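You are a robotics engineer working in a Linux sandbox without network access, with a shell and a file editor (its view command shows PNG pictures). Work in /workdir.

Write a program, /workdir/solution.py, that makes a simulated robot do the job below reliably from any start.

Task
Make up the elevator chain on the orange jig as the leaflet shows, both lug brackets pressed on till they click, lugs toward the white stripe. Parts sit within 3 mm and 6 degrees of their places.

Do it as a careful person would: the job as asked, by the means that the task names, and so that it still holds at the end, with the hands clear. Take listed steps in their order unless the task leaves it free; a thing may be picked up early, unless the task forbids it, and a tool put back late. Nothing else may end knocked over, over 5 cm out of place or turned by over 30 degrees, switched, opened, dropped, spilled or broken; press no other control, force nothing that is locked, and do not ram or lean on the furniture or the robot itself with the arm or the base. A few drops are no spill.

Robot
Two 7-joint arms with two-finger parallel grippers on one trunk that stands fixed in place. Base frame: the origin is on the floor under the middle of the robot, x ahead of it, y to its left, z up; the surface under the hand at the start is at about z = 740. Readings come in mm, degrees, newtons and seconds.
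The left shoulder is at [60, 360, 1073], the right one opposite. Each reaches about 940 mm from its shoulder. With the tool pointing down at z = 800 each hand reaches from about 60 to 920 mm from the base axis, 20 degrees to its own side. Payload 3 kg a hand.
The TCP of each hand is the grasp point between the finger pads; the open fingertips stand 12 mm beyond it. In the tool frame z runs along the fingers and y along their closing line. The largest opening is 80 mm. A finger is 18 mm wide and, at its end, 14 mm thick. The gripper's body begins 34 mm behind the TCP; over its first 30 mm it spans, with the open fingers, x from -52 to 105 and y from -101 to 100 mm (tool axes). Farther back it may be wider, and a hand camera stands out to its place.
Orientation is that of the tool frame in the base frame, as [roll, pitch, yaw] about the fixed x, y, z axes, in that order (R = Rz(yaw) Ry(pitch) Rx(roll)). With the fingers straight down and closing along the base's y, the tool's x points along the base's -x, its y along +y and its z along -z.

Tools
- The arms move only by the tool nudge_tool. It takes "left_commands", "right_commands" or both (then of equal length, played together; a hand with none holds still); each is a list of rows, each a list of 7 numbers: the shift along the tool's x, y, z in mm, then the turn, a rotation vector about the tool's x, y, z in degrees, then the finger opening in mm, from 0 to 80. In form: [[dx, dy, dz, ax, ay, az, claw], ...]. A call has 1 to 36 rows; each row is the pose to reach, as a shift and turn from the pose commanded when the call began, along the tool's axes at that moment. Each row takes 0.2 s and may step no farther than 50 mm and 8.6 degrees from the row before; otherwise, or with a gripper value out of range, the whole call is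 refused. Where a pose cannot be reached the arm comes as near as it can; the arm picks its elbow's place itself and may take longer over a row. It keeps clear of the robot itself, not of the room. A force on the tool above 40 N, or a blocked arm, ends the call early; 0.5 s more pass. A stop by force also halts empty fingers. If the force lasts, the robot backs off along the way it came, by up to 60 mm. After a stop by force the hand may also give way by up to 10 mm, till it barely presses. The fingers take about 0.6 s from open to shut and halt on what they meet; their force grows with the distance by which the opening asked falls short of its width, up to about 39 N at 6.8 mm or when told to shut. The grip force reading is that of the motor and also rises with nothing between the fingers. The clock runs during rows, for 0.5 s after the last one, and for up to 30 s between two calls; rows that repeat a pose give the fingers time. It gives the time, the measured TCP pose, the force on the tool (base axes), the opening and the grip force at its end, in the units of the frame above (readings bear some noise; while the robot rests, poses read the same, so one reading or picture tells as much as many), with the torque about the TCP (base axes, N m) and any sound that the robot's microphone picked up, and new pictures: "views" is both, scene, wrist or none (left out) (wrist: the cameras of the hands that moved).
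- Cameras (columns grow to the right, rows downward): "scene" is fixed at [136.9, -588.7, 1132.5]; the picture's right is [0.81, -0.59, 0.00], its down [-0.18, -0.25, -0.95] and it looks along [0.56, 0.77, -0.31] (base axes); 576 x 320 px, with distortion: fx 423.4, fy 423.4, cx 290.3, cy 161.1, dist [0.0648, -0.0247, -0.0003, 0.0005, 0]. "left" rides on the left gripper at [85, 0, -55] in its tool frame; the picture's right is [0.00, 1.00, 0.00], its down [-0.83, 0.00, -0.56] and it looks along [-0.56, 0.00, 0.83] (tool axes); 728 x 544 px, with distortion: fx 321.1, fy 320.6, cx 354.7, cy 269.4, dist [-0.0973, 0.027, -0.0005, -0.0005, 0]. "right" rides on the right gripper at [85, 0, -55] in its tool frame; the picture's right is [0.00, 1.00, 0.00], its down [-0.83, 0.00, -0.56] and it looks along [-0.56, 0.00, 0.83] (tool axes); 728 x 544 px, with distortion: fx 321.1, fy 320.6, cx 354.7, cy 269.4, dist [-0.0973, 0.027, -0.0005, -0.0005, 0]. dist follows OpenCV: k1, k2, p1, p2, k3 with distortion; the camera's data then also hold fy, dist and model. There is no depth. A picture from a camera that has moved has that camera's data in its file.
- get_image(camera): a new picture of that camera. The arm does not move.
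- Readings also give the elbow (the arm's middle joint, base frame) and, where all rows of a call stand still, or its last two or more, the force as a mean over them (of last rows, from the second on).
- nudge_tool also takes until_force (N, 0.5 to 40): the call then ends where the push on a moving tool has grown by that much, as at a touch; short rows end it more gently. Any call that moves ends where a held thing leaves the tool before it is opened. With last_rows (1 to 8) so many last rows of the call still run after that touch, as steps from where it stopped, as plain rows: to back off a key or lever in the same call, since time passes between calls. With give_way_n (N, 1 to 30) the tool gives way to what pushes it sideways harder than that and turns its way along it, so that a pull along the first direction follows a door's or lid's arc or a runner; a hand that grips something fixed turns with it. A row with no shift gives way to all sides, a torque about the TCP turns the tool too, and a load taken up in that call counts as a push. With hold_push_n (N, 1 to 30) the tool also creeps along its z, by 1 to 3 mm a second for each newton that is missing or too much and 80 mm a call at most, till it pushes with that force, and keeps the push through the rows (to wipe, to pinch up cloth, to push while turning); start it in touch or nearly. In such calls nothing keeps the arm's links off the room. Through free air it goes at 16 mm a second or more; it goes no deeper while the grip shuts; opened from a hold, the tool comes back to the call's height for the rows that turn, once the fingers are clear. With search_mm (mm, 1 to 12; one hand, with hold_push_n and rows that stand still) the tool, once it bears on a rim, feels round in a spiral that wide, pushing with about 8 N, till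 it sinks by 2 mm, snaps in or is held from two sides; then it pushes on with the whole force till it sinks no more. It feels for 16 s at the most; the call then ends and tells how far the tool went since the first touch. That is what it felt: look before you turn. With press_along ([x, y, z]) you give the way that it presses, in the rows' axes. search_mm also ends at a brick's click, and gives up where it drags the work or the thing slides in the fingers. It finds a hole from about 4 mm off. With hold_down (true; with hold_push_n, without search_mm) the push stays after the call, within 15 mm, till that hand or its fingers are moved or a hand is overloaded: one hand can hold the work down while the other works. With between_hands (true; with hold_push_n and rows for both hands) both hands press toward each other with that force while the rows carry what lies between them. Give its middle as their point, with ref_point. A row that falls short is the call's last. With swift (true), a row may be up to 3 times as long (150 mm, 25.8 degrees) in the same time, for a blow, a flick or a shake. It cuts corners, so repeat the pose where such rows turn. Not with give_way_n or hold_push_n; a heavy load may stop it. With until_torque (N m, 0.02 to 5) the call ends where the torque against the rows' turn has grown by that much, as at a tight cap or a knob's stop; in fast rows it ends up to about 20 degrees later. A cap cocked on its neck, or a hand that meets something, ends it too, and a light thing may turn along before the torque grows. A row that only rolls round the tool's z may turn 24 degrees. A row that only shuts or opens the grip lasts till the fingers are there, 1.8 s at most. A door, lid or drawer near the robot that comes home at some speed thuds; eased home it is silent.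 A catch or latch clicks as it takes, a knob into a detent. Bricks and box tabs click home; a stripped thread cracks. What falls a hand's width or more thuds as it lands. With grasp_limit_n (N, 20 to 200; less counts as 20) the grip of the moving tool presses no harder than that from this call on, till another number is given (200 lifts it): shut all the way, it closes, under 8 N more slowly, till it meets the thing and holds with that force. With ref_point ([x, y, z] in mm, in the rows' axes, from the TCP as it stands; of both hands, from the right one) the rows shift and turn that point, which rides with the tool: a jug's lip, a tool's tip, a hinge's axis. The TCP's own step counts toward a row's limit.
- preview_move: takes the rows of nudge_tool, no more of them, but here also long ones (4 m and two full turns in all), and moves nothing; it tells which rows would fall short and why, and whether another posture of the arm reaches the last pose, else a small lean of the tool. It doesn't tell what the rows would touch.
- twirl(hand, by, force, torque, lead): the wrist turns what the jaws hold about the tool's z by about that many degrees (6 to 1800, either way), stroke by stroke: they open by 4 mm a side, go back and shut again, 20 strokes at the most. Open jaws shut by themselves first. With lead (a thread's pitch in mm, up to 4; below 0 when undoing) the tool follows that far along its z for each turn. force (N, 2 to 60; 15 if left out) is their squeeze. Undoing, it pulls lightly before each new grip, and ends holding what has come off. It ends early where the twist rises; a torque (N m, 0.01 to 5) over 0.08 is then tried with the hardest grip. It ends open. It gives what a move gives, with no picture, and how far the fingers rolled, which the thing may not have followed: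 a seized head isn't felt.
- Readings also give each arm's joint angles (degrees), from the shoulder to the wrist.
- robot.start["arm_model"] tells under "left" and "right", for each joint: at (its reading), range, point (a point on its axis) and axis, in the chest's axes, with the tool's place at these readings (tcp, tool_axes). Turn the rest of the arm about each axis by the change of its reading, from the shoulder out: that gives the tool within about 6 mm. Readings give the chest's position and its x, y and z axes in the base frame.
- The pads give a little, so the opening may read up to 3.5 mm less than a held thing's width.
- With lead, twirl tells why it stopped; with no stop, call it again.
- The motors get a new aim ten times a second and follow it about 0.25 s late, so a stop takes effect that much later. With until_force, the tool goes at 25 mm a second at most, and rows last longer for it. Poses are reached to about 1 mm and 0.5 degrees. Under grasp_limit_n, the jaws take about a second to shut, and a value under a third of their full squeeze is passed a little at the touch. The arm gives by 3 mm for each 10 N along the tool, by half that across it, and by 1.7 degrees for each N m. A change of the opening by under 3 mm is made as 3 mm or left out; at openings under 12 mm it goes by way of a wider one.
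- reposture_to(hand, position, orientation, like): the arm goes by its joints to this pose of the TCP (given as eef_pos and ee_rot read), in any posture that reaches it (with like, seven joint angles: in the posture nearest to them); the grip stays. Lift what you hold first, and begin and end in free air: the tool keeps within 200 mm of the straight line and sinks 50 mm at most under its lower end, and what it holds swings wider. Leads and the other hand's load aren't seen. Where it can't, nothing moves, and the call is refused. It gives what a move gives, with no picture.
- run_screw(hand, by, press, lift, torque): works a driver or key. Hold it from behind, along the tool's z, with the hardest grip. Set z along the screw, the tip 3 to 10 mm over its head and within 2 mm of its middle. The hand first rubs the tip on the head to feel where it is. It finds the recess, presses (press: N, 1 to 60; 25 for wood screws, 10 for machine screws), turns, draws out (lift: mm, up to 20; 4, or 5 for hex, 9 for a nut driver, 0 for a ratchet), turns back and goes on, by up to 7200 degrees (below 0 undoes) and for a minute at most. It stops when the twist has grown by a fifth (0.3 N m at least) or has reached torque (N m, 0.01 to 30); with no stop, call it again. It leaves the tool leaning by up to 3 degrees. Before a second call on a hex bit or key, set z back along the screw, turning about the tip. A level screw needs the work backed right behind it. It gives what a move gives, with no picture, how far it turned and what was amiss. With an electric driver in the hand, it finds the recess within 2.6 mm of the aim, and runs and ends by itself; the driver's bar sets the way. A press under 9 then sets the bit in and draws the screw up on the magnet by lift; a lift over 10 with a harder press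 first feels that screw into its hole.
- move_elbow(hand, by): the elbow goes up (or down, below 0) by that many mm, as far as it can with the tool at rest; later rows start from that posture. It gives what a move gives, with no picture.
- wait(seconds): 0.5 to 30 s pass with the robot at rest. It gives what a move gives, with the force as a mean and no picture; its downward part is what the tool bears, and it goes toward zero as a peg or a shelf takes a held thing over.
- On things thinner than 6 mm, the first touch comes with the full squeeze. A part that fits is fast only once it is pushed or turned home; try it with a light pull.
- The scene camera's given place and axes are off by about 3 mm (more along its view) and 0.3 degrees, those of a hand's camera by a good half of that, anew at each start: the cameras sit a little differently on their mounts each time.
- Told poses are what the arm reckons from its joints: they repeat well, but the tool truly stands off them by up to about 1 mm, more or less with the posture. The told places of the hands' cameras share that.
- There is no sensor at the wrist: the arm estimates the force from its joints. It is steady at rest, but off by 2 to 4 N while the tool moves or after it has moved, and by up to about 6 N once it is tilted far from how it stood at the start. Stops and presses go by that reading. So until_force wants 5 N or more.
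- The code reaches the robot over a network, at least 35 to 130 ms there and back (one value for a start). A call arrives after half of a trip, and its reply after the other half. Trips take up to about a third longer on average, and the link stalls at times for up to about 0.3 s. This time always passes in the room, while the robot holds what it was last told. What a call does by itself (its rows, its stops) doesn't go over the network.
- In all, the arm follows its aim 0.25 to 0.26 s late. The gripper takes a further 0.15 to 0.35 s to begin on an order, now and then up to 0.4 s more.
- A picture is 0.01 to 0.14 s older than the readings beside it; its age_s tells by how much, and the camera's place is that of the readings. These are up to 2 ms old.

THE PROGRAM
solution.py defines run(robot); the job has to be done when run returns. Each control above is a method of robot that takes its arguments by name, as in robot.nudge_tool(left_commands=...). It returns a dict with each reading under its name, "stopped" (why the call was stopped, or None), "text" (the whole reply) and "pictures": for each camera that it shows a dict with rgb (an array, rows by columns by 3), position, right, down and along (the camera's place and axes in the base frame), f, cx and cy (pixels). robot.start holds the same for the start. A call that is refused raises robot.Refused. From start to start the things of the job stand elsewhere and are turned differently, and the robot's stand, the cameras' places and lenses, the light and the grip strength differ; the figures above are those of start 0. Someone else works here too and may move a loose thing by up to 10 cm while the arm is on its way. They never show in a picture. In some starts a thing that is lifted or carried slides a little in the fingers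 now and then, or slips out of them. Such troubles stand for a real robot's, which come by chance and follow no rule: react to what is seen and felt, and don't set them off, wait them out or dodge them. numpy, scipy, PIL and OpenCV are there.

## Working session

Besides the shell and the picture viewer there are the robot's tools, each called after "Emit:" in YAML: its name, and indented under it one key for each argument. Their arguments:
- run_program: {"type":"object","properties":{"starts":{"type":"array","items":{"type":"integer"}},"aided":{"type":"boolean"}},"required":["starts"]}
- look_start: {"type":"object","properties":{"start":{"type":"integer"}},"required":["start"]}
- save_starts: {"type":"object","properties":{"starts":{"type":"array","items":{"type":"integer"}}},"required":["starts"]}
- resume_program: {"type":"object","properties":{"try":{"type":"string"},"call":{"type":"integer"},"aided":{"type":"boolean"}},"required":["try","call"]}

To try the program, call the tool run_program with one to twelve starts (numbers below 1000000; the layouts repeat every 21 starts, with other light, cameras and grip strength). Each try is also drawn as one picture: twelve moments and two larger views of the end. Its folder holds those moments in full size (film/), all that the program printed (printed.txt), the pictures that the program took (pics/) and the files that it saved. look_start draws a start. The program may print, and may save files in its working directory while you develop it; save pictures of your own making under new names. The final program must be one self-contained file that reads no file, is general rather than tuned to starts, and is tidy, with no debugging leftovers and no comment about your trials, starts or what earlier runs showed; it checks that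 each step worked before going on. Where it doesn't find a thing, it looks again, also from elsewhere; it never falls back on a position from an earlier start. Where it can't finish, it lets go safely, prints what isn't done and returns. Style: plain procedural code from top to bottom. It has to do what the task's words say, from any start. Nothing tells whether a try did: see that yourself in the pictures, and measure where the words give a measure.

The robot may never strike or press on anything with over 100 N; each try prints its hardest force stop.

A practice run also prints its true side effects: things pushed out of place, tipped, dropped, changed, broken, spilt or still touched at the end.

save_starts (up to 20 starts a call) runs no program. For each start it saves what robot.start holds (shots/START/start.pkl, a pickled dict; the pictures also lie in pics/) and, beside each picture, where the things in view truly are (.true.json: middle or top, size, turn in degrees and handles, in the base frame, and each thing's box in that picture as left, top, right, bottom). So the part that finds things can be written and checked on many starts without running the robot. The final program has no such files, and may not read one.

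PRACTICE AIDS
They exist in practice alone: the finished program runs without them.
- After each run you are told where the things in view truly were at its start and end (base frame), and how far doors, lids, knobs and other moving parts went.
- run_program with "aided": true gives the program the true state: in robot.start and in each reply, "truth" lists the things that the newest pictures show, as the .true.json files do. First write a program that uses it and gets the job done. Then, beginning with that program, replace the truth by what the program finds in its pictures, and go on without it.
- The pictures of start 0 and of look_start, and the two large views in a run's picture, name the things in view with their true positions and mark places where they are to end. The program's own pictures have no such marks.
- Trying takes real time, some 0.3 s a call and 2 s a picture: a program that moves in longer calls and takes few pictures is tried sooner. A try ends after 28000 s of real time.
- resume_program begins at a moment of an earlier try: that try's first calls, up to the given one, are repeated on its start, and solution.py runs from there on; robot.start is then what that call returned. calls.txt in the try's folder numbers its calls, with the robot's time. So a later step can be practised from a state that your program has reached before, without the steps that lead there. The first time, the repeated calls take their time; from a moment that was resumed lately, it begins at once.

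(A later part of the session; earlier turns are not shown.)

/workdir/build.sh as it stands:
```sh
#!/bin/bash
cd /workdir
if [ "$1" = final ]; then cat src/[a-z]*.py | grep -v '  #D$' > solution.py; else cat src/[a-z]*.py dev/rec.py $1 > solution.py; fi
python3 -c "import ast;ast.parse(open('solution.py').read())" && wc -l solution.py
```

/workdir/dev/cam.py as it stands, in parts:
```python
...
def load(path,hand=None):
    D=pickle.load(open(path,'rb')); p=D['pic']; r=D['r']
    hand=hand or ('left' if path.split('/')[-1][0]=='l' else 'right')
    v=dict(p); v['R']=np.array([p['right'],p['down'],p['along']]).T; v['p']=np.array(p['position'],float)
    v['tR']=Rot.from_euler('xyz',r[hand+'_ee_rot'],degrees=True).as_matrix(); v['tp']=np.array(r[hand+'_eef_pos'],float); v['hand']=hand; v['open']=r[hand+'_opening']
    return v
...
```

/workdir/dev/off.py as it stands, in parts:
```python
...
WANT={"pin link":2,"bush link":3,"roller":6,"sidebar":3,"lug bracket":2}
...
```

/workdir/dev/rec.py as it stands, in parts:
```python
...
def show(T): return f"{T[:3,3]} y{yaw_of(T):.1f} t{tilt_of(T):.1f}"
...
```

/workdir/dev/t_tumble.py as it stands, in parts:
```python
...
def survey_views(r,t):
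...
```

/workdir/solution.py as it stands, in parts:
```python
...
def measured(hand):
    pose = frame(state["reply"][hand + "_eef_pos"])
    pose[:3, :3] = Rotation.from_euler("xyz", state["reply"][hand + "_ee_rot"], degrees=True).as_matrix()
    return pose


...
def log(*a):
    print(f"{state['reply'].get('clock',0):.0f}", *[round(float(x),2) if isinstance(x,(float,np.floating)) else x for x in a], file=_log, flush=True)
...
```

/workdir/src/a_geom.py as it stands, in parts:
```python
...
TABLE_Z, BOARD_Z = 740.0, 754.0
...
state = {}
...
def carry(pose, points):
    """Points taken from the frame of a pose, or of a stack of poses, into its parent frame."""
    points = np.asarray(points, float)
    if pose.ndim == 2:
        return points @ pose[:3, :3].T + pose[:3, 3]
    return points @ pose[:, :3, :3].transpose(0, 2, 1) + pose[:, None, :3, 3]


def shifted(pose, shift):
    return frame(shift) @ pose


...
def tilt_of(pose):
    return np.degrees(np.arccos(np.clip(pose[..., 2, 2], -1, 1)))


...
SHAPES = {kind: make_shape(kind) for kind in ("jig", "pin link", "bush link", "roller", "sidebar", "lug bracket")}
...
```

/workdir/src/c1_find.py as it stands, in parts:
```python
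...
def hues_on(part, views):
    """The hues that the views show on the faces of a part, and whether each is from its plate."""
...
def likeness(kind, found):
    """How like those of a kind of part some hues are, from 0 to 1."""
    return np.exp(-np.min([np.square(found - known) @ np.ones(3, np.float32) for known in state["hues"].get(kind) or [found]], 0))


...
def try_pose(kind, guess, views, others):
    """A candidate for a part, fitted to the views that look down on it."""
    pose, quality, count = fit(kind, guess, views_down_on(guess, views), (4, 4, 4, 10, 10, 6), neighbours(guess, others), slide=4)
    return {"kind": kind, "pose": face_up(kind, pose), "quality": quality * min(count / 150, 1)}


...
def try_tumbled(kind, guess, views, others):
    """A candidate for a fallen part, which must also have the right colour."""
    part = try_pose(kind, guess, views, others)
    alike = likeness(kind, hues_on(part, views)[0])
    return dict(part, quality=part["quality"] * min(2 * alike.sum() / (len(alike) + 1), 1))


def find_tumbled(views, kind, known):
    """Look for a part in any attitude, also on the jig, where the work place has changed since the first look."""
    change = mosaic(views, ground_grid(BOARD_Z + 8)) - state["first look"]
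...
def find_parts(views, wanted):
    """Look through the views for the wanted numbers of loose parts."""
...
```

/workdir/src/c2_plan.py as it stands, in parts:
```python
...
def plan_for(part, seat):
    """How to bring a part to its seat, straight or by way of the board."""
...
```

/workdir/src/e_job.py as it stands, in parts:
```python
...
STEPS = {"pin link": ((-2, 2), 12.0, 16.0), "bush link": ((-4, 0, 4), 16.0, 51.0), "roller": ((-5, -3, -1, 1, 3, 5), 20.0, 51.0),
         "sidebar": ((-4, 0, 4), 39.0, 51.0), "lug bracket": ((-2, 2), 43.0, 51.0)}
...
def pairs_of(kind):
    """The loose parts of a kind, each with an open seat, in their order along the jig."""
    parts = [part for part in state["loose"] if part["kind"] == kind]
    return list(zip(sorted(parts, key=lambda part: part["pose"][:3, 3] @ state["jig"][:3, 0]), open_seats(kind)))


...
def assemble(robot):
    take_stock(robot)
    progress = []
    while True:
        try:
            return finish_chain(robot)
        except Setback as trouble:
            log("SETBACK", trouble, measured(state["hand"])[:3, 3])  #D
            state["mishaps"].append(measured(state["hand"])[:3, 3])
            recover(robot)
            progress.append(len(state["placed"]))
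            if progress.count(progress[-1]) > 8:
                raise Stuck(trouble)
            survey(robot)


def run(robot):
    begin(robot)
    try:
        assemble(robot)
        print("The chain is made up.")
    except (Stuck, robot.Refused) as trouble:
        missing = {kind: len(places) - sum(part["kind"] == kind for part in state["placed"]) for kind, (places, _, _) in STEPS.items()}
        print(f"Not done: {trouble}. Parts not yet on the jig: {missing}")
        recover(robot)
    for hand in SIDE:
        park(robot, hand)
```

```bash
cd /workdir && cat > dev/t_back.py <<'E'
__name__='x'
exec(open('/workdir/dev/t_tumble.py').read())
def tx(pl): return f"{pl['hand']} x{pl['hold'] and pl['hold'][0]} wl{180-tilt_of(pl['part']['pose']@pl['grip']):.0f} w{pl['width']} lean{pl['lean']} seated{pl['seated']} rel{tilt_of(pl['release']):.0f} c{pl['cost']:.1f}" if pl['cost']<np.inf else 'NONE'
for a in sys.argv[1:]:
    r,t=a.split('@'); f=f'/tmp/stray_{a}.pk'
    if not os.path.exists(f):
        V,T,ks=survey_views(r,int(t)); wanted={k:n-sum(p['kind']==k for p in state['placed']) for k,n in WANT.items()}
        state['loose']=find_parts(V,{k:n for k,n in wanted.items() if n}); pickle.dump({k:state[k] for k in ('loose','placed','jig','ground')},open(f,'wb'))
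    state.update(pickle.load(open(f,'rb')))
    for k in STEPS:
        for part,seat in pairs_of(k):
            if tilt_of(part['pose'])>42:
                t0=time.time(); pl=plan_for(part,seat); t1=time.time()
                print(a,k,show(part['pose']),tx(pl),f'{t1-t0:.0f}s',flush=True)
E
OMP_NUM_THREADS=1 python3 dev/t_back.py 016_start45@951 016_start45@1036 016_start45@1125 016_start45@1209 016_start45@1384 2>&1 | tail
```

```text
016_start45@951 lug bracket [ 834.99 -134.47  767.78] yaw -102.2 tilt 89.4 NONE 1s
016_start45@1036 lug bracket [ 830.49 -159.37  767.53] yaw -102.2 tilt 89.4 NONE 1s
016_start45@1125 lug bracket [ 832.99 -140.72  767.56] yaw -105.0 tilt 89.4 NONE 1s
016_start45@1209 lug bracket [ 829.19 -164.52  767.97] yaw -104.8 tilt 89.4 right x0 wl6 w44.0 lean-95 seatedFalse rel40 c32.3 1s
016_start45@1384 lug bracket [ 826.67 -124.46  768.05] yaw -90.3 tilt 89.3 NONE 1s
```

```bash
cd /workdir && python3 - <<'E'
p='src/c1_find.py'; s=open(p).read()
old='''    part = try_pose(kind, guess, views, others)
    alike = likeness(kind, hues_on(part, views)[0])
    return dict(part, quality=part["quality"] * min(2 * alike.sum() / (len(alike) + 1), 1))
'''
new='''    part = try_pose(kind, guess, views, others)
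    alike = likeness(kind, hues_on(part, views)[0])
    sunk = BOARD_Z - carry(part["pose"], SHAPES[kind]["skin"])[:, 2].min()
    if 0 < sunk < 2.5:
        part["pose"] = shifted(part["pose"], sunk * Z)
    return dict(part, quality=part["quality"] * min(2 * alike.sum() / (len(alike) + 1), 1))
'''
assert old in s
s=s.replace(old,new)
open(p,'w').write(s)
E
rm /tmp/stray_016_start45*; OMP_NUM_THREADS=1 python3 dev/t_back.py 016_start45@951 016_start45@1036 016_start45@1125 016_start45@1209 016_start45@1384 2>&1 | tail
```

```text
016_start45@951 lug bracket [ 834.99 -134.48  768.71] yaw -102.2 tilt 89.4 right x0 wl11 w44.0 lean-100 seatedFalse rel45 c34.0 2s
016_start45@1036 lug bracket [ 830.49 -159.36  768.66] yaw -102.2 tilt 89.4 right x0 wl11 w44.0 lean-100 seatedFalse rel45 c29.0 1s
016_start45@1125 lug bracket [ 832.98 -140.72  768.81] yaw -105.1 tilt 89.4 right x0 wl11 w44.0 lean-100 seatedFalse rel45 c31.6 1s
016_start45@1209 lug bracket [ 829.2  -164.51  768.57] yaw -104.8 tilt 89.4 right x0 wl11 w44.0 lean-100 seatedFalse rel45 c29.0 2s
016_start45@1384 lug bracket [ 826.67 -124.46  768.73] yaw -90.3 tilt 89.3 NONE 1s
```

```bash
cd /workdir && ./build.sh final && grep -n -E "log\(|show\(|truth|checkpoint|odd_text|#D|dbg|nsites" solution.py; python3 -m pyflakes solution.py 2>&1 | head; python3 - <<'E'
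import ast,collections,builtins,re
src=open('/workdir/solution.py').read(); t=ast.parse(src)
names=collections.Counter(n.id for n in ast.walk(t) if isinstance(n,ast.Name) and isinstance(n.ctx,ast.Load))
top=set()
for n in t.body:
    if isinstance(n,(ast.FunctionDef,ast.ClassDef)): top.add(n.name)
    elif isinstance(n,ast.Assign):
        for m in ast.walk(n):
            if isinstance(m,ast.Name) and isinstance(m.ctx,ast.Store): top.add(m.id)
    elif isinstance(n,(ast.Import,ast.ImportFrom)):
        for a in n.names: top.add(a.asname or a.name)
print('unused top',[x for x in top if not names[x]])
for f in t.body:
    if isinstance(f,ast.FunctionDef):
        st={n.id for n in ast.walk(f) if isinstance(n,ast.Name) and isinstance(n.ctx,ast.Store)}|{a.arg for n in ast.walk(f) if isinstance(n,ast.arguments) for a in n.args+([n.kwarg] if n.kwarg else [])}|{n.name for n in ast.walk(f) if isinstance(n,(ast.FunctionDef,ast.ExceptHandler)) and n is not f and n.name}
        ld={n.id for n in ast.walk(f) if isinstance(n,ast.Name) and isinstance(n.ctx,ast.Load)}
        u=st-ld-{'_'}; d=ld-st-top-set(dir(builtins))
        if u or d: print(f.name,'unused',u,'undefined',d)
print(collections.Counter(re.findall(r'state\["([^"]+)"\]',src)))
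print(max(map(len,src.splitlines())), sum(len(l)>130 for l in src.splitlines()))
E
```

```text
1597 solution.py
415:        total += weight * np.log(sample(view["lens"]["rgb"], pixels) + 8.0)
476:    return np.log(colours + 1e-3) @ np.array([[10, -5, 1], [0, 10, 1], [-10, -5, 1]], np.float32)
python3.13: No module named pyflakes
unused top ['run']
Counter({'held': 23, 'jig': 18, 'placed': 15, 'aim': 15, 'loose': 9, 'bound': 9, 'reply': 7, 'clicks': 5, 'claw': 5, 'mount': 4, 'ground': 4, 'missed': 4, 'hand': 3, 'rescues': 3, 'hues': 2, 'first look': 2, 'mishaps': 2})
151 27
```

```bash
cd /workdir && python3 - <<'E'
p='src/e_job.py'; s=open(p).read()
old='''            log("SETBACK", trouble, measured(state["hand"])[:3, 3])  #D
'''
new=old+'''            print(f"Looking again, as {trouble}.")
'''
assert old in s
s=s.replace(old,new)
old='''    except (Stuck, robot.Refused) as trouble:
        missing'''
new='''    except Exception as trouble:
        missing'''
assert old in s
s=s.replace(old,new)
open(p,'w').write(s)
E
./build.sh final; mkdir -p dev/src_019 && cp src/*.py dev/src_019/ && cp solution.py dev/solution_019.py; tail -42 solution.py
```

```text
1598 solution.py
            place_next(robot, kind)
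    for bracket in state["placed"][-2:]:
        press_home(robot, bracket)


def take_stock(robot):
    """The first look at the work place."""
    views = find_jig(robot)
    state["first look"] = mosaic(views[:9], ground_grid(BOARD_Z + 8))
    map_ground(views)
    survey(robot, views)
    map_racks()
    learn_hues(views)


def assemble(robot):
    take_stock(robot)
    progress = []
    while True:
        try:
            return finish_chain(robot)
        except Setback as trouble:
            print(f"Looking again, as {trouble}.")
            state["mishaps"].append(measured(state["hand"])[:3, 3])
            recover(robot)
            progress.append(len(state["placed"]))
            if progress.count(progress[-1]) > 8:
                raise Stuck(trouble)
            survey(robot)


def run(robot):
    begin(robot)
    try:
        assemble(robot)
        print("The chain is made up.")
    except Exception as trouble:
        missing = {kind: len(places) - sum(part["kind"] == kind for part in state["placed"]) for kind, (places, _, _) in STEPS.items()}
        print(f"Not done: {trouble}. Parts not yet on the jig: {missing}")
        recover(robot)
    for hand in SIDE:
        park(robot, hand)
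```

Emit:
run_program:
  starts: [20,210,211,212,213,214,215,216,217,218,219,220]

```text
start 20: the program ran to its end; ended at 720 s after 412 calls; force stops 0; side effects: none; picture: runs/019_start20/film.png
truly, at the start (base frame, mm): pin link middle [865.0, 415.0, 773.0], turned 98.0 degrees; pin link middle [763.0, 410.0, 773.0], turned -90.0 degrees; bush link middle [579.0, 427.0, 768.0], turned -128.0 degrees; inner sidebar middle [704.0, -130.0, 768.0], turned -90.0 degrees; bush link middle [856.0, 257.0, 768.0], turned 43.0 degrees; inner sidebar middle [648.0, -130.0, 768.0], turned -90.0 degrees; bush link middle [690.0, 280.0, 768.0], turned -90.0 degrees; inner sidebar middle [690.0, 0.0, 768.0], turned -90.0 degrees; chain roller middle [852.0, 137.0, 763.0], turned 165.0 degrees; chain roller middle [566.0, 323.0, 763.0], turned 37.0 degrees; chain roller middle [545.0, 101.0, 756.0], turned -126.0 degrees; chain roller middle [548.0, -14.0, 757.0], turned 98.0 degrees; chain roller middle [592.0, -168.0, 763.0], turned -127.0 degrees; chain roller middle [620.0, -35.0, 763.0], turned -90.0 degrees; lug bracket middle [825.0, -130.0, 781.0], turned -90.0 degrees; lug bracket middle [763.0, -130.0, 781.0], turned -90.0 degrees
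truly, at the end (base frame, mm): pin link middle [770.0, 203.0, 785.0], turned 90.0 degrees; pin link middle [770.0, 77.0, 785.0], turned -89.0 degrees; bush link middle [770.0, 267.0, 784.0], turned 90.0 degrees; inner sidebar middle [770.0, 141.0, 795.0], turned -90.0 degrees; bush link middle [770.0, 13.0, 784.0], turned 90.0 degrees; inner sidebar middle [770.0, 14.0, 795.0], turned -90.0 degrees; bush link middle [770.0, 140.0, 784.0], turned -90.0 degrees; inner sidebar middle [770.0, 267.0, 795.0], turned -91.0 degrees; chain roller middle [770.0, 235.0, 783.0], turned 45.0 degrees; chain roller middle [770.0, 298.0, 783.0], turned -126.0 degrees; chain roller middle [770.0, 172.0, 783.0], turned -85.0 degrees; chain roller middle [770.0, 108.0, 783.0], turned 174.0 degrees; chain roller middle [770.0, -18.0, 783.0], turned 120.0 degrees; chain roller middle [771.0, 45.0, 783.0], turned 46.0 degrees; lug bracket middle [770.0, 77.0, 813.0], turned -89.0 degrees; lug bracket middle [770.0, 203.0, 813.0], turned -90.0 degrees
The chain is made up.

start 210: the program ran to its end; ended at 897 s after 483 calls; force stops 0; side effects: none; picture: runs/019_start210/film.png
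truly, at the start (base frame, mm): pin link middle [816.0, 470.0, 764.0], turned 0.0 degrees; pin link middle [855.0, 215.0, 773.0], turned -41.0 degrees; bush link middle [571.0, 362.0, 768.0], turned -128.0 degrees; inner sidebar middle [704.0, -180.0, 768.0], turned -90.0 degrees; bush link middle [698.0, 462.0, 765.0], turned -49.0 degrees; inner sidebar middle [648.0, -180.0, 768.0], turned -90.0 degrees; bush link middle [544.0, 38.0, 754.0], turned 93.0 degrees; inner sidebar middle [690.0, -50.0, 768.0], turned -90.0 degrees; chain roller middle [855.0, 94.0, 763.0], turned 143.0 degrees; chain roller middle [551.0, 185.0, 757.0], turned 102.0 degrees; chain roller middle [699.0, 249.0, 763.0], turned -61.0 degrees; chain roller middle [845.0, -40.0, 763.0], turned 95.0 degrees; chain roller middle [554.0, -118.0, 758.0], turned 103.0 degrees; chain roller middle [602.0, -35.0, 763.0], turned 119.0 degrees; lug bracket middle [825.0, -180.0, 781.0], turned -90.0 degrees; lug bracket middle [763.0, -180.0, 781.0], turned -90.0 degrees
truly, at the end (base frame, mm): pin link middle [770.0, 153.0, 785.0], turned -90.0 degrees; pin link middle [769.0, 26.0, 785.0], turned -90.0 degrees; bush link middle [770.0, 90.0, 784.0], turned -92.0 degrees; inner sidebar middle [770.0, -37.0, 795.0], turned -89.0 degrees; bush link middle [770.0, 217.0, 784.0], turned -90.0 degrees; inner sidebar middle [770.0, 90.0, 795.0], turned -91.0 degrees; bush link middle [770.0, -37.0, 784.0], turned 91.0 degrees; inner sidebar middle [771.0, 217.0, 795.0], turned -90.0 degrees; chain roller middle [771.0, 122.0, 783.0], turned -158.0 degrees; chain roller middle [770.0, 186.0, 783.0], turned 26.0 degrees; chain roller middle [770.0, 249.0, 783.0], turned 61.0 degrees; chain roller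 middle [769.0, -6.0, 783.0], turned 170.0 degrees; chain roller middle [770.0, -68.0, 783.0], turned 30.0 degrees; chain roller middle [769.0, 58.0, 783.0], turned 177.0 degrees; lug bracket middle [770.0, 153.0, 813.0], turned -90.0 degrees; lug bracket middle [769.0, 26.0, 813.0], turned -90.0 degrees
Looking again, as a pin link slipped out of the fingers.
Looking again, as a roller does not sit in the fingers as it should.
The chain is made up.

start 211: the program ran to its end; ended at 875 s after 484 calls; force stops 0; side effects: none; picture: runs/019_start211/film.png
truly, at the start (base frame, mm): pin link middle [576.0, 269.0, 773.0], turned 43.0 degrees; pin link middle [763.0, 210.0, 773.0], turned -90.0 degrees; bush link middle [883.0, 31.0, 765.0], turned -115.0 degrees; inner sidebar middle [704.0, -330.0, 768.0], turned -90.0 degrees; bush link middle [706.0, 299.0, 768.0], turned 5.0 degrees; inner sidebar middle [648.0, -330.0, 768.0], turned -90.0 degrees; bush link middle [568.0, 42.0, 768.0], turned -93.0 degrees; inner sidebar middle [690.0, -200.0, 768.0], turned -90.0 degrees; chain roller middle [858.0, 238.0, 763.0], turned 139.0 degrees; chain roller middle [545.0, -143.0, 756.0], turned 115.0 degrees; chain roller middle [634.0, 69.0, 763.0], turned -105.0 degrees; chain roller middle [849.0, -113.0, 763.0], turned -32.0 degrees; chain roller middle [620.0, -165.0, 763.0], turned -90.0 degrees; chain roller middle [569.0, -247.0, 763.0], turned -177.0 degrees; lug bracket middle [825.0, -330.0, 781.0], turned -90.0 degrees; lug bracket middle [763.0, -330.0, 781.0], turned -90.0 degrees
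truly, at the end (base frame, mm): pin link middle [770.0, 3.0, 785.0], turned 90.0 degrees; pin link middle [771.0, -123.0, 785.0], turned 90.0 degrees; bush link middle [771.0, -186.0, 784.0], turned -91.0 degrees; inner sidebar middle [771.0, -186.0, 795.0], turned -91.0 degrees; bush link middle [770.0, 67.0, 784.0], turned -90.0 degrees; inner sidebar middle [770.0, -60.0, 795.0], turned -89.0 degrees; bush link middle [770.0, -60.0, 784.0], turned -89.0 degrees; inner sidebar middle [770.0, 67.0, 795.0], turned -90.0 degrees; chain roller middle [770.0, 98.0, 783.0], turned 50.0 degrees; chain roller middle [771.0, -91.0, 783.0], turned -124.0 degrees; chain roller middle [770.0, 35.0, 783.0], turned -24.0 degrees; chain roller middle [770.0, -28.0, 783.0], turned -77.0 degrees; chain roller middle [771.0, -155.0, 783.0], turned 104.0 degrees; chain roller middle [770.0, -218.0, 783.0], turned 20.0 degrees; lug bracket middle [770.0, 3.0, 813.0], turned -90.0 degrees; lug bracket middle [771.0, -123.0, 813.0], turned -90.0 degrees
Looking again, as a bush link is not where it was seen.
Looking again, as a sidebar slipped out of the fingers.
The chain is made up.

start 212: the program ran to its end; ended at 1033 s after 571 calls; force stops 0; side effects: none; picture: runs/019_start212/film.png
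truly, at the start (base frame, mm): pin link middle [860.0, 385.0, 773.0], turned 42.0 degrees; pin link middle [763.0, 310.0, 773.0], turned -90.0 degrees; bush link middle [704.0, 310.0, 768.0], turned -90.0 degrees; inner sidebar middle [704.0, -230.0, 768.0], turned -90.0 degrees; bush link middle [622.0, 392.0, 768.0], turned -13.0 degrees; inner sidebar middle [648.0, -230.0, 768.0], turned -90.0 degrees; bush link middle [847.0, 285.0, 768.0], turned -179.0 degrees; inner sidebar middle [690.0, -100.0, 768.0], turned -90.0 degrees; chain roller middle [588.0, 230.0, 763.0], turned 178.0 degrees; chain roller middle [595.0, 293.0, 763.0], turned 88.0 degrees; chain roller middle [844.0, 211.0, 763.0], turned -38.0 degrees; chain roller middle [840.0, 111.0, 763.0], turned 10.0 degrees; chain roller middle [566.0, -253.0, 763.0], turned -99.0 degrees; chain roller middle [553.0, 150.0, 758.0], turned 72.0 degrees; lug bracket middle [825.0, -230.0, 781.0], turned -90.0 degrees; lug bracket middle [763.0, -230.0, 781.0], turned -90.0 degrees
truly, at the end (base frame, mm): pin link middle [769.0, 103.0, 785.0], turned 90.0 degrees; pin link middle [769.0, -25.0, 785.0], turned -90.0 degrees; bush link middle [769.0, 39.0, 784.0], turned -90.0 degrees; inner sidebar middle [769.0, 39.0, 795.0], turned -90.0 degrees; bush link middle [770.0, 166.0, 784.0], turned -91.0 degrees; inner sidebar middle [769.0, -88.0, 795.0], turned -90.0 degrees; bush link middle [769.0, -88.0, 784.0], turned 90.0 degrees; inner sidebar middle [770.0, 166.0, 795.0], turned -91.0 degrees; chain roller middle [769.0, 7.0, 783.0], turned -13.0 degrees; chain roller middle [770.0, 197.0, 783.0], turned -64.0 degrees; chain roller middle [769.0, 134.0, 783.0], turned 14.0 degrees; chain roller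 middle [769.0, -56.0, 783.0], turned -5.0 degrees; chain roller middle [769.0, -120.0, 783.0], turned 25.0 degrees; chain roller middle [769.0, 71.0, 783.0], turned -66.0 degrees; lug bracket middle [769.0, 103.0, 813.0], turned -90.0 degrees; lug bracket middle [769.0, -25.0, 813.0], turned -90.0 degrees
Looking again, as a roller slipped out of the fingers.
Looking again, as a roller slipped out of the fingers.
Looking again, as a roller slipped out of the fingers.
Looking again, as a lug bracket slipped out of the fingers.
Looking again, as a lug bracket slipped out of the fingers.
The chain is made up.

start 213: the program ran to its end; ended at 831 s after 460 calls; force stops 0; side effects: none; picture: runs/019_start213/film.png
truly, at the start (base frame, mm): pin link middle [890.0, 206.0, 769.0], turned -63.0 degrees; pin link middle [763.0, 310.0, 773.0], turned -90.0 degrees; bush link middle [874.0, 376.0, 768.0], turned 165.0 degrees; inner sidebar middle [704.0, -230.0, 768.0], turned -90.0 degrees; bush link middle [718.0, 415.0, 760.0], turned 180.0 degrees; inner sidebar middle [648.0, -230.0, 768.0], turned -90.0 degrees; bush link middle [659.0, 149.0, 768.0], turned 7.0 degrees; inner sidebar middle [690.0, -100.0, 768.0], turned -90.0 degrees; chain roller middle [620.0, 215.0, 763.0], turned -90.0 degrees; chain roller middle [554.0, 160.0, 758.0], turned 130.0 degrees; chain roller middle [554.0, 294.0, 758.0], turned -114.0 degrees; chain roller middle [620.0, 5.0, 763.0], turned -90.0 degrees; chain roller middle [555.0, -111.0, 758.0], turned 18.0 degrees; chain roller middle [842.0, 40.0, 763.0], turned 77.0 degrees; lug bracket middle [825.0, -230.0, 781.0], turned -90.0 degrees; lug bracket middle [763.0, -230.0, 781.0], turned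 -90.0 degrees
truly, at the end (base frame, mm): pin link middle [769.0, -24.0, 785.0], turned -90.0 degrees; pin link middle [769.0, 103.0, 785.0], turned -90.0 degrees; bush link middle [769.0, 39.0, 784.0], turned 90.0 degrees; inner sidebar middle [770.0, 39.0, 795.0], turned -89.0 degrees; bush link middle [770.0, 166.0, 784.0], turned -91.0 degrees; inner sidebar middle [770.0, -88.0, 795.0], turned -89.0 degrees; bush link middle [770.0, -88.0, 784.0], turned 91.0 degrees; inner sidebar middle [770.0, 167.0, 795.0], turned -91.0 degrees; chain roller middle [770.0, 135.0, 783.0], turned 26.0 degrees; chain roller middle [770.0, 71.0, 783.0], turned 1.0 degrees; chain roller middle [770.0, 198.0, 783.0], turned -73.0 degrees; chain roller middle [769.0, -56.0, 783.0], turned -165.0 degrees; chain roller middle [771.0, -120.0, 783.0], turned 119.0 degrees; chain roller middle [769.0, 7.0, 783.0], turned 80.0 degrees; lug bracket middle [769.0, 103.0, 813.0], turned -90.0 degrees; lug bracket middle [769.0, -24.0, 813.0], turned -91.0 degrees
Looking again, as a roller is not where it was seen.
The chain is made up.

start 214: the program ran to its end; ended at 901 s after 474 calls; force stops 0; side effects: none; picture: runs/019_start214/film.png
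truly, at the start (base frame, mm): pin link middle [825.0, 360.0, 773.0], turned -90.0 degrees; pin link middle [900.0, 410.0, 767.0], turned 122.0 degrees; bush link middle [698.0, 461.0, 764.0], turned 153.0 degrees; inner sidebar middle [704.0, -180.0, 768.0], turned -90.0 degrees; bush link middle [550.0, 314.0, 760.0], turned 90.0 degrees; inner sidebar middle [648.0, -180.0, 768.0], turned -90.0 degrees; bush link middle [863.0, 77.0, 768.0], turned -155.0 degrees; inner sidebar middle [690.0, -50.0, 768.0], turned -90.0 degrees; chain roller middle [683.0, 222.0, 763.0], turned -38.0 degrees; chain roller middle [553.0, 161.0, 758.0], turned -102.0 degrees; chain roller middle [548.0, 44.0, 756.0], turned 162.0 degrees; chain roller middle [856.0, 274.0, 763.0], turned 90.0 degrees; chain roller middle [627.0, -72.0, 763.0], turned 129.0 degrees; chain roller middle [593.0, -147.0, 763.0], turned 169.0 degrees; lug bracket middle [825.0, -180.0, 781.0], turned -90.0 degrees; lug bracket middle [763.0, -180.0, 781.0], turned -90.0 degrees
truly, at the end (base frame, mm): pin link middle [769.0, 25.0, 785.0], turned -90.0 degrees; pin link middle [769.0, 153.0, 785.0], turned 89.0 degrees; bush link middle [769.0, 216.0, 784.0], turned -89.0 degrees; inner sidebar middle [770.0, -38.0, 795.0], turned -89.0 degrees; bush link middle [769.0, 89.0, 784.0], turned -90.0 degrees; inner sidebar middle [769.0, 89.0, 795.0], turned -90.0 degrees; bush link middle [770.0, -38.0, 784.0], turned -89.0 degrees; inner sidebar middle [769.0, 217.0, 795.0], turned -89.0 degrees; chain roller middle [770.0, 184.0, 783.0], turned 157.0 degrees; chain roller middle [769.0, 121.0, 783.0], turned 164.0 degrees; chain roller middle [769.0, 58.0, 783.0], turned -93.0 degrees; chain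 roller middle [769.0, 248.0, 783.0], turned -28.0 degrees; chain roller middle [769.0, -7.0, 783.0], turned -14.0 degrees; chain roller middle [770.0, -70.0, 783.0], turned 81.0 degrees; lug bracket middle [769.0, 153.0, 813.0], turned -91.0 degrees; lug bracket middle [769.0, 25.0, 813.0], turned -90.0 degrees
The chain is made up.

start 215: the program ran to its end; ended at 692 s after 407 calls; force stops 0; side effects: none; picture: runs/019_start215/film.png
truly, at the start (base frame, mm): pin link middle [838.0, 455.0, 773.0], turned 120.0 degrees; pin link middle [763.0, 410.0, 773.0], turned -90.0 degrees; bush link middle [611.0, 313.0, 768.0], turned 14.0 degrees; inner sidebar middle [704.0, -130.0, 768.0], turned -90.0 degrees; bush link middle [868.0, 182.0, 768.0], turned -31.0 degrees; inner sidebar middle [648.0, -130.0, 768.0], turned -90.0 degrees; bush link middle [869.0, 265.0, 768.0], turned -23.0 degrees; inner sidebar middle [690.0, 0.0, 768.0], turned -90.0 degrees; chain roller middle [544.0, 231.0, 749.0], turned 126.0 degrees; chain roller middle [556.0, 21.0, 759.0], turned -79.0 degrees; chain roller middle [546.0, 100.0, 749.0], turned -45.0 degrees; chain roller middle [865.0, 75.0, 763.0], turned 170.0 degrees; chain roller middle [620.0, 35.0, 763.0], turned -90.0 degrees; chain roller middle [592.0, -97.0, 763.0], turned -59.0 degrees; lug bracket middle [825.0, -130.0, 781.0], turned -90.0 degrees; lug bracket middle [763.0, -130.0, 781.0], turned -90.0 degrees
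truly, at the end (base frame, mm): pin link middle [769.0, 203.0, 785.0], turned 90.0 degrees; pin link middle [769.0, 76.0, 785.0], turned -90.0 degrees; bush link middle [770.0, 267.0, 784.0], turned -91.0 degrees; inner sidebar middle [770.0, 140.0, 795.0], turned -91.0 degrees; bush link middle [769.0, 13.0, 784.0], turned -90.0 degrees; inner sidebar middle [770.0, 13.0, 795.0], turned -90.0 degrees; bush link middle [769.0, 140.0, 784.0], turned 89.0 degrees; inner sidebar middle [770.0, 267.0, 795.0], turned -91.0 degrees; chain roller middle [770.0, 299.0, 783.0], turned -115.0 degrees; chain roller middle [769.0, 45.0, 783.0], turned 30.0 degrees; chain roller middle [769.0, 236.0, 783.0], turned 74.0 degrees; chain roller middle [770.0, 171.0, 783.0], turned -160.0 degrees; chain roller middle [769.0, 108.0, 783.0], turned 31.0 degrees; chain roller middle [769.0, -19.0, 783.0], turned 140.0 degrees; lug bracket middle [769.0, 76.0, 813.0], turned -90.0 degrees; lug bracket middle [769.0, 203.0, 813.0], turned -90.0 degrees
The chain is made up.

start 216: the program ran to its end; ended at 880 s after 502 calls; force stops 0; side effects: none; picture: runs/019_start216/film.png
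truly, at the start (base frame, mm): pin link middle [874.0, 202.0, 773.0], turned -136.0 degrees; pin link middle [898.0, 362.0, 759.0], turned 98.0 degrees; bush link middle [704.0, 410.0, 768.0], turned -90.0 degrees; inner sidebar middle [704.0, -130.0, 768.0], turned -90.0 degrees; bush link middle [652.0, 410.0, 768.0], turned -90.0 degrees; inner sidebar middle [648.0, -130.0, 768.0], turned -90.0 degrees; bush link middle [642.0, 279.0, 768.0], turned -118.0 degrees; inner sidebar middle [690.0, 0.0, 768.0], turned -90.0 degrees; chain roller middle [579.0, 401.0, 763.0], turned 11.0 degrees; chain roller middle [834.0, 494.0, 763.0], turned -141.0 degrees; chain roller middle [555.0, 312.0, 758.0], turned 102.0 degrees; chain roller middle [549.0, 137.0, 757.0], turned -112.0 degrees; chain roller middle [566.0, -93.0, 763.0], turned -113.0 degrees; chain roller middle [595.0, -204.0, 763.0], turned -163.0 degrees; lug bracket middle [825.0, -130.0, 781.0], turned -90.0 degrees; lug bracket middle [763.0, -130.0, 781.0], turned -90.0 degrees
truly, at the end (base frame, mm): pin link middle [769.0, 76.0, 785.0], turned -90.0 degrees; pin link middle [770.0, 203.0, 785.0], turned 90.0 degrees; bush link middle [769.0, 13.0, 784.0], turned -90.0 degrees; inner sidebar middle [769.0, 12.0, 795.0], turned -89.0 degrees; bush link middle [770.0, 267.0, 784.0], turned -91.0 degrees; inner sidebar middle [770.0, 140.0, 795.0], turned -91.0 degrees; bush link middle [770.0, 140.0, 784.0], turned -91.0 degrees; inner sidebar middle [771.0, 267.0, 795.0], turned -91.0 degrees; chain roller middle [770.0, 235.0, 783.0], turned 132.0 degrees; chain roller middle [771.0, 298.0, 783.0], turned -85.0 degrees; chain roller middle [770.0, 172.0, 783.0], turned 15.0 degrees; chain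 roller middle [770.0, 108.0, 783.0], turned 126.0 degrees; chain roller middle [769.0, 44.0, 783.0], turned 2.0 degrees; chain roller middle [769.0, -20.0, 783.0], turned 90.0 degrees; lug bracket middle [769.0, 76.0, 813.0], turned -90.0 degrees; lug bracket middle [770.0, 203.0, 813.0], turned -90.0 degrees
Looking again, as a bush link slipped out of the fingers.
Looking again, as a roller slipped out of the fingers.
Looking again, as a sidebar slipped out of the fingers.
The chain is made up.

start 217: the program ran to its end; ended at 1333 s after 675 calls; force stops 0; side effects: none; picture: runs/019_start217/film.png
truly, at the start (base frame, mm): pin link middle [857.0, 269.0, 773.0], turned -133.0 degrees; pin link middle [572.0, 360.0, 773.0], turned -50.0 degrees; bush link middle [735.0, 397.0, 768.0], turned 28.0 degrees; inner sidebar middle [704.0, -230.0, 768.0], turned -90.0 degrees; bush link middle [544.0, 198.0, 754.0], turned 87.0 degrees; inner sidebar middle [648.0, -230.0, 768.0], turned -90.0 degrees; bush link middle [855.0, 84.0, 768.0], turned -74.0 degrees; inner sidebar middle [690.0, -100.0, 768.0], turned -90.0 degrees; chain roller middle [642.0, 180.0, 763.0], turned -47.0 degrees; chain roller middle [860.0, -7.0, 763.0], turned -45.0 degrees; chain roller middle [553.0, -103.0, 758.0], turned -60.0 degrees; chain roller middle [547.0, 29.0, 756.0], turned -127.0 degrees; chain roller middle [588.0, -204.0, 763.0], turned 28.0 degrees; chain roller middle [620.0, -135.0, 763.0], turned -90.0 degrees; lug bracket middle [825.0, -230.0, 781.0], turned -90.0 degrees; lug bracket middle [763.0, -230.0, 781.0], turned -90.0 degrees
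truly, at the end (base frame, mm): pin link middle [770.0, 104.0, 785.0], turned -90.0 degrees; pin link middle [769.0, -23.0, 785.0], turned 90.0 degrees; bush link middle [770.0, 168.0, 784.0], turned 90.0 degrees; inner sidebar middle [770.0, -86.0, 795.0], turned -89.0 degrees; bush link middle [769.0, 41.0, 784.0], turned 89.0 degrees; inner sidebar middle [770.0, 41.0, 795.0], turned -90.0 degrees; bush link middle [770.0, -86.0, 784.0], turned -89.0 degrees; inner sidebar middle [770.0, 168.0, 795.0], turned -89.0 degrees; chain roller middle [769.0, 200.0, 783.0], turned 70.0 degrees; chain roller middle [770.0, 73.0, 783.0], turned -152.0 degrees; chain roller middle [769.0, 9.0, 783.0], turned 92.0 degrees; chain roller middle [770.0, 137.0, 783.0], turned -71.0 degrees; chain roller middle [770.0, -118.0, 783.0], turned -151.0 degrees; chain roller middle [769.0, -54.0, 783.0], turned 124.0 degrees; lug bracket middle [769.0, -23.0, 813.0], turned -90.0 degrees; lug bracket middle [770.0, 104.0, 813.0], turned -90.0 degrees
Looking again, as a pin link slipped out of the fingers.
Looking again, as a pin link slipped out of the fingers.
Looking again, as a pin link does not lie level on the board.
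Looking again, as a pin link is not where it was seen.
Looking again, as a roller slipped out of the fingers.
Looking again, as a roller slipped out of the fingers.
Looking again, as a sidebar slipped out of the fingers.
The chain is made up.

start 218: the program ran to its end; ended at 1175 s after 607 calls; force stops 0; side effects: none; picture: runs/019_start218/film.png
truly, at the start (base frame, mm): pin link middle [864.0, 324.0, 773.0], turned 15.0 degrees; pin link middle [862.0, 137.0, 773.0], turned 6.0 degrees; bush link middle [727.0, 348.0, 768.0], turned -146.0 degrees; inner sidebar middle [704.0, -280.0, 768.0], turned -90.0 degrees; bush link middle [652.0, 260.0, 768.0], turned -90.0 degrees; inner sidebar middle [648.0, -280.0, 768.0], turned -90.0 degrees; bush link middle [550.0, 291.0, 760.0], turned 90.0 degrees; inner sidebar middle [690.0, -150.0, 768.0], turned -90.0 degrees; chain roller middle [556.0, 18.0, 759.0], turned -78.0 degrees; chain roller middle [542.0, 95.0, 749.0], turned -53.0 degrees; chain roller middle [557.0, -174.0, 759.0], turned -18.0 degrees; chain roller middle [865.0, 44.0, 763.0], turned -84.0 degrees; chain roller middle [840.0, -135.0, 763.0], turned -49.0 degrees; chain roller middle [549.0, -264.0, 757.0], turned -140.0 degrees; lug bracket middle [825.0, -280.0, 781.0], turned -90.0 degrees; lug bracket middle [763.0, -280.0, 781.0], turned -90.0 degrees
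truly, at the end (base frame, mm): pin link middle [770.0, 52.0, 785.0], turned 92.0 degrees; pin link middle [769.0, -75.0, 785.0], turned -90.0 degrees; bush link middle [769.0, 116.0, 784.0], turned -91.0 degrees; inner sidebar middle [770.0, -11.0, 795.0], turned -92.0 degrees; bush link middle [769.0, -138.0, 784.0], turned -90.0 degrees; inner sidebar middle [769.0, -138.0, 795.0], turned -90.0 degrees; bush link middle [770.0, -11.0, 784.0], turned -92.0 degrees; inner sidebar middle [769.0, 115.0, 795.0], turned -90.0 degrees; chain roller middle [771.0, 20.0, 783.0], turned 105.0 degrees; chain roller middle [770.0, 148.0, 783.0], turned 64.0 degrees; chain roller middle [770.0, -106.0, 783.0], turned 139.0 degrees; chain roller middle [769.0, 83.0, 783.0], turned -26.0 degrees; chain roller middle [769.0, -43.0, 783.0], turned 28.0 degrees; chain roller middle [770.0, -170.0, 783.0], turned 174.0 degrees; lug bracket middle [769.0, -75.0, 813.0], turned -90.0 degrees; lug bracket middle [770.0, 52.0, 813.0], turned -88.0 degrees
Looking again, as a roller slipped out of the fingers.
Looking again, as a roller slipped out of the fingers.
Looking again, as a sidebar slipped out of the fingers.
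Looking again, as a sidebar slipped out of the fingers.
Looking again, as a sidebar lies where no hand can take it.
The chain is made up.

start 219: the program ran to its end; ended at 935 s after 506 calls; force stops 0; side effects: none; picture: runs/019_start219/film.png
truly, at the start (base frame, mm): pin link middle [816.0, 244.0, 773.0], turned -91.0 degrees; pin link middle [894.0, 182.0, 768.0], turned 56.0 degrees; bush link middle [854.0, 50.0, 768.0], turned -111.0 degrees; inner sidebar middle [704.0, -330.0, 768.0], turned -90.0 degrees; bush link middle [667.0, 295.0, 768.0], turned -158.0 degrees; inner sidebar middle [648.0, -330.0, 768.0], turned -90.0 degrees; bush link middle [690.0, 80.0, 768.0], turned -90.0 degrees; inner sidebar middle [690.0, -200.0, 768.0], turned -90.0 degrees; chain roller middle [620.0, 91.0, 763.0], turned 4.0 degrees; chain roller middle [578.0, 259.0, 763.0], turned 166.0 degrees; chain roller middle [542.0, -207.0, 749.0], turned 7.0 degrees; chain roller middle [582.0, -276.0, 763.0], turned -165.0 degrees; chain roller middle [549.0, -49.0, 757.0], turned 104.0 degrees; chain roller middle [553.0, 63.0, 758.0], turned -123.0 degrees; lug bracket middle [825.0, -330.0, 781.0], turned -90.0 degrees; lug bracket middle [763.0, -330.0, 781.0], turned -90.0 degrees
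truly, at the end (base frame, mm): pin link middle [769.0, 3.0, 785.0], turned -90.0 degrees; pin link middle [769.0, -125.0, 785.0], turned -89.0 degrees; bush link middle [770.0, -188.0, 784.0], turned -90.0 degrees; inner sidebar middle [769.0, -61.0, 795.0], turned -91.0 degrees; bush link middle [769.0, 67.0, 784.0], turned 89.0 degrees; inner sidebar middle [770.0, -188.0, 795.0], turned -90.0 degrees; bush link middle [769.0, -61.0, 784.0], turned -91.0 degrees; inner sidebar middle [769.0, 67.0, 795.0], turned -91.0 degrees; chain roller middle [769.0, 35.0, 783.0], turned 88.0 degrees; chain roller middle [770.0, 98.0, 783.0], turned -69.0 degrees; chain roller middle [770.0, -156.0, 783.0], turned -160.0 degrees; chain roller middle [770.0, -219.0, 783.0], turned -45.0 degrees; chain roller middle [769.0, -93.0, 783.0], turned -136.0 degrees; chain roller middle [770.0, -29.0, 783.0], turned 51.0 degrees; lug bracket middle [769.0, -125.0, 813.0], turned -89.0 degrees; lug bracket middle [769.0, 3.0, 813.0], turned -90.0 degrees
Looking again, as a pin link is not where it was seen.
Looking again, as a sidebar slipped out of the fingers.
The chain is made up.

start 220: the program ran to its end; ended at 955 s after 515 calls; force stops 0; side effects: none; picture: runs/019_start220/film.png
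truly, at the start (base frame, mm): pin link middle [698.0, 366.0, 768.0], turned -159.0 degrees; pin link middle [895.0, 122.0, 759.0], turned -97.0 degrees; bush link middle [870.0, 221.0, 768.0], turned 178.0 degrees; inner sidebar middle [704.0, -280.0, 768.0], turned -90.0 degrees; bush link middle [835.0, 357.0, 766.0], turned 132.0 degrees; inner sidebar middle [648.0, -280.0, 768.0], turned -90.0 degrees; bush link middle [861.0, -2.0, 768.0], turned 99.0 degrees; inner sidebar middle [690.0, -150.0, 768.0], turned -90.0 degrees; chain roller middle [587.0, 151.0, 763.0], turned 72.0 degrees; chain roller middle [556.0, -155.0, 759.0], turned 76.0 degrees; chain roller middle [549.0, -77.0, 757.0], turned 173.0 degrees; chain roller middle [703.0, 153.0, 763.0], turned -177.0 degrees; chain roller middle [550.0, -13.0, 757.0], turned -23.0 degrees; chain roller middle [806.0, -380.0, 758.0], turned 111.0 degrees; lug bracket middle [825.0, -280.0, 781.0], turned -90.0 degrees; lug bracket middle [763.0, -280.0, 781.0], turned -90.0 degrees
truly, at the end (base frame, mm): pin link middle [770.0, 53.0, 785.0], turned 90.0 degrees; pin link middle [769.0, -74.0, 785.0], turned -90.0 degrees; bush link middle [770.0, -11.0, 784.0], turned 89.0 degrees; inner sidebar middle [770.0, -138.0, 795.0], turned -89.0 degrees; bush link middle [770.0, 117.0, 784.0], turned 90.0 degrees; inner sidebar middle [770.0, -11.0, 795.0], turned -91.0 degrees; bush link middle [770.0, -137.0, 784.0], turned 91.0 degrees; inner sidebar middle [770.0, 117.0, 795.0], turned -90.0 degrees; chain roller middle [770.0, 86.0, 783.0], turned -165.0 degrees; chain roller middle [769.0, -105.0, 783.0], turned -1.0 degrees; chain roller middle [769.0, -43.0, 783.0], turned 52.0 degrees; chain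 roller middle [770.0, 149.0, 783.0], turned -54.0 degrees; chain roller middle [770.0, 21.0, 783.0], turned 144.0 degrees; chain roller middle [770.0, -169.0, 783.0], turned 111.0 degrees; lug bracket middle [769.0, -74.0, 813.0], turned -90.0 degrees; lug bracket middle [770.0, 53.0, 813.0], turned -90.0 degrees
Looking again, as a roller slipped out of the fingers.
Looking again, as a sidebar slipped out of the fingers.
Looking again, as a sidebar slipped out of the fingers.
Looking again, as a sidebar slipped out of the fingers.
The chain is made up.
```

```bash
cd /workdir; ls runs/019_start218; ls runs/019_start218/film; cat runs/019_start218/printed.txt; tail -5 runs/019_start218/calls.txt; python3 - <<'E'
from PIL import Image, ImageDraw
import glob
S=[20]+list(range(210,221))
W=Image.new('RGB',(4*400,3*300))
for k,s in enumerate(S):
    im=Image.open(f'/workdir/runs/019_start{s}/film.png').convert('RGB')
    c=im.crop((140,660,580,980)).resize((400,291)); d=ImageDraw.Draw(c); d.text((3,3),str(s),fill=(255,0,0))
    W.paste(c,(k%4*400,k//4*300))
W.save('/workdir/pics/ends019.png')
E
```

```text
calls.txt
film
film.png
pics
printed.txt
solution.py
00_0s.png
01_41s.png
02_71s.png
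03_153s.png
04_197s.png
05_286s.png
06_352s.png
07_483s.png
08_616s.png
09_863s.png
10_1023s.png
11_1175s.png
Looking again, as a roller slipped out of the fingers.
Looking again, as a roller slipped out of the fingers.
Looking again, as a sidebar slipped out of the fingers.
Looking again, as a sidebar slipped out of the fingers.
Looking again, as a sidebar lies where no hand can take it.
The chain is made up.
603 1164.2 s nudge_tool
604 1168.3 s nudge_tool
605 1169.1 s nudge_tool
606 1170.6 s nudge_tool
607 1174.8 s nudge_tool
```

View /workdir/runs/019_start217/film.png

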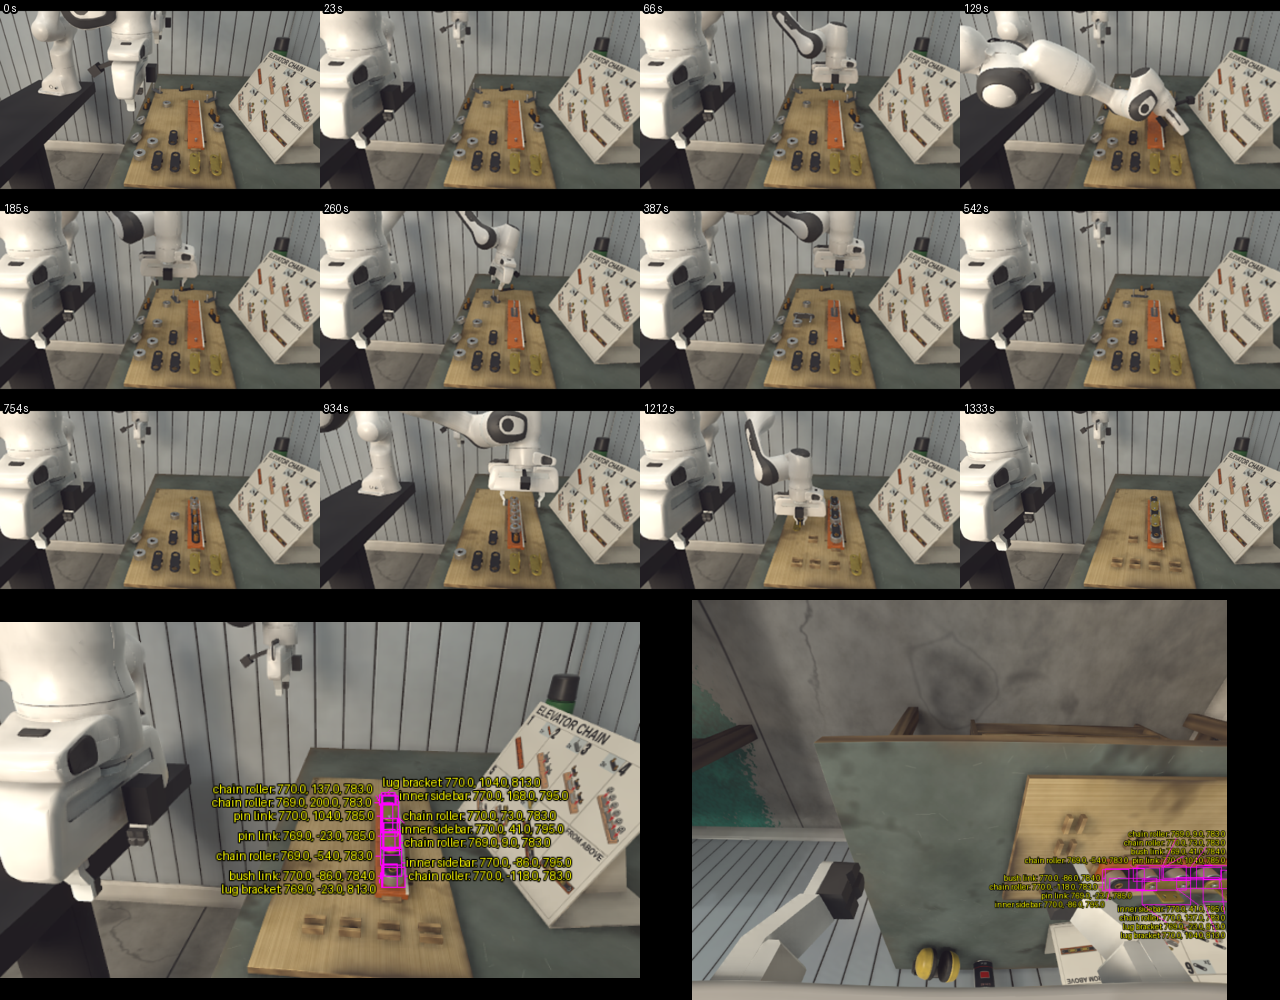

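```bash
cd /workdir && ls runs/019_start217/pics | tail -4; cat > dev/ends.py <<'E'
import sys,glob,json,numpy as np
from PIL import Image, ImageDraw
R=sorted(glob.glob(f'/workdir/runs/{sys.argv[1]}_start*'))
W=Image.new('RGB',(4*364,(len(R)+3)//4*272))
for k,r in enumerate(R):
    f=sorted(glob.glob(r+'/pics/*.png'))[-1]
    c=Image.open(f).convert('RGB').resize((364,272)); ImageDraw.Draw(c).text((3,3),r.split('/')[-1],fill=(255,0,0))
    W.paste(c,(k%4*364,k//4*272))
W.save('/workdir/pics/ends.png')
E
python3 dev/ends.py 019
```

```text
684_right.json
684_right.png
693_right.json
693_right.png
```

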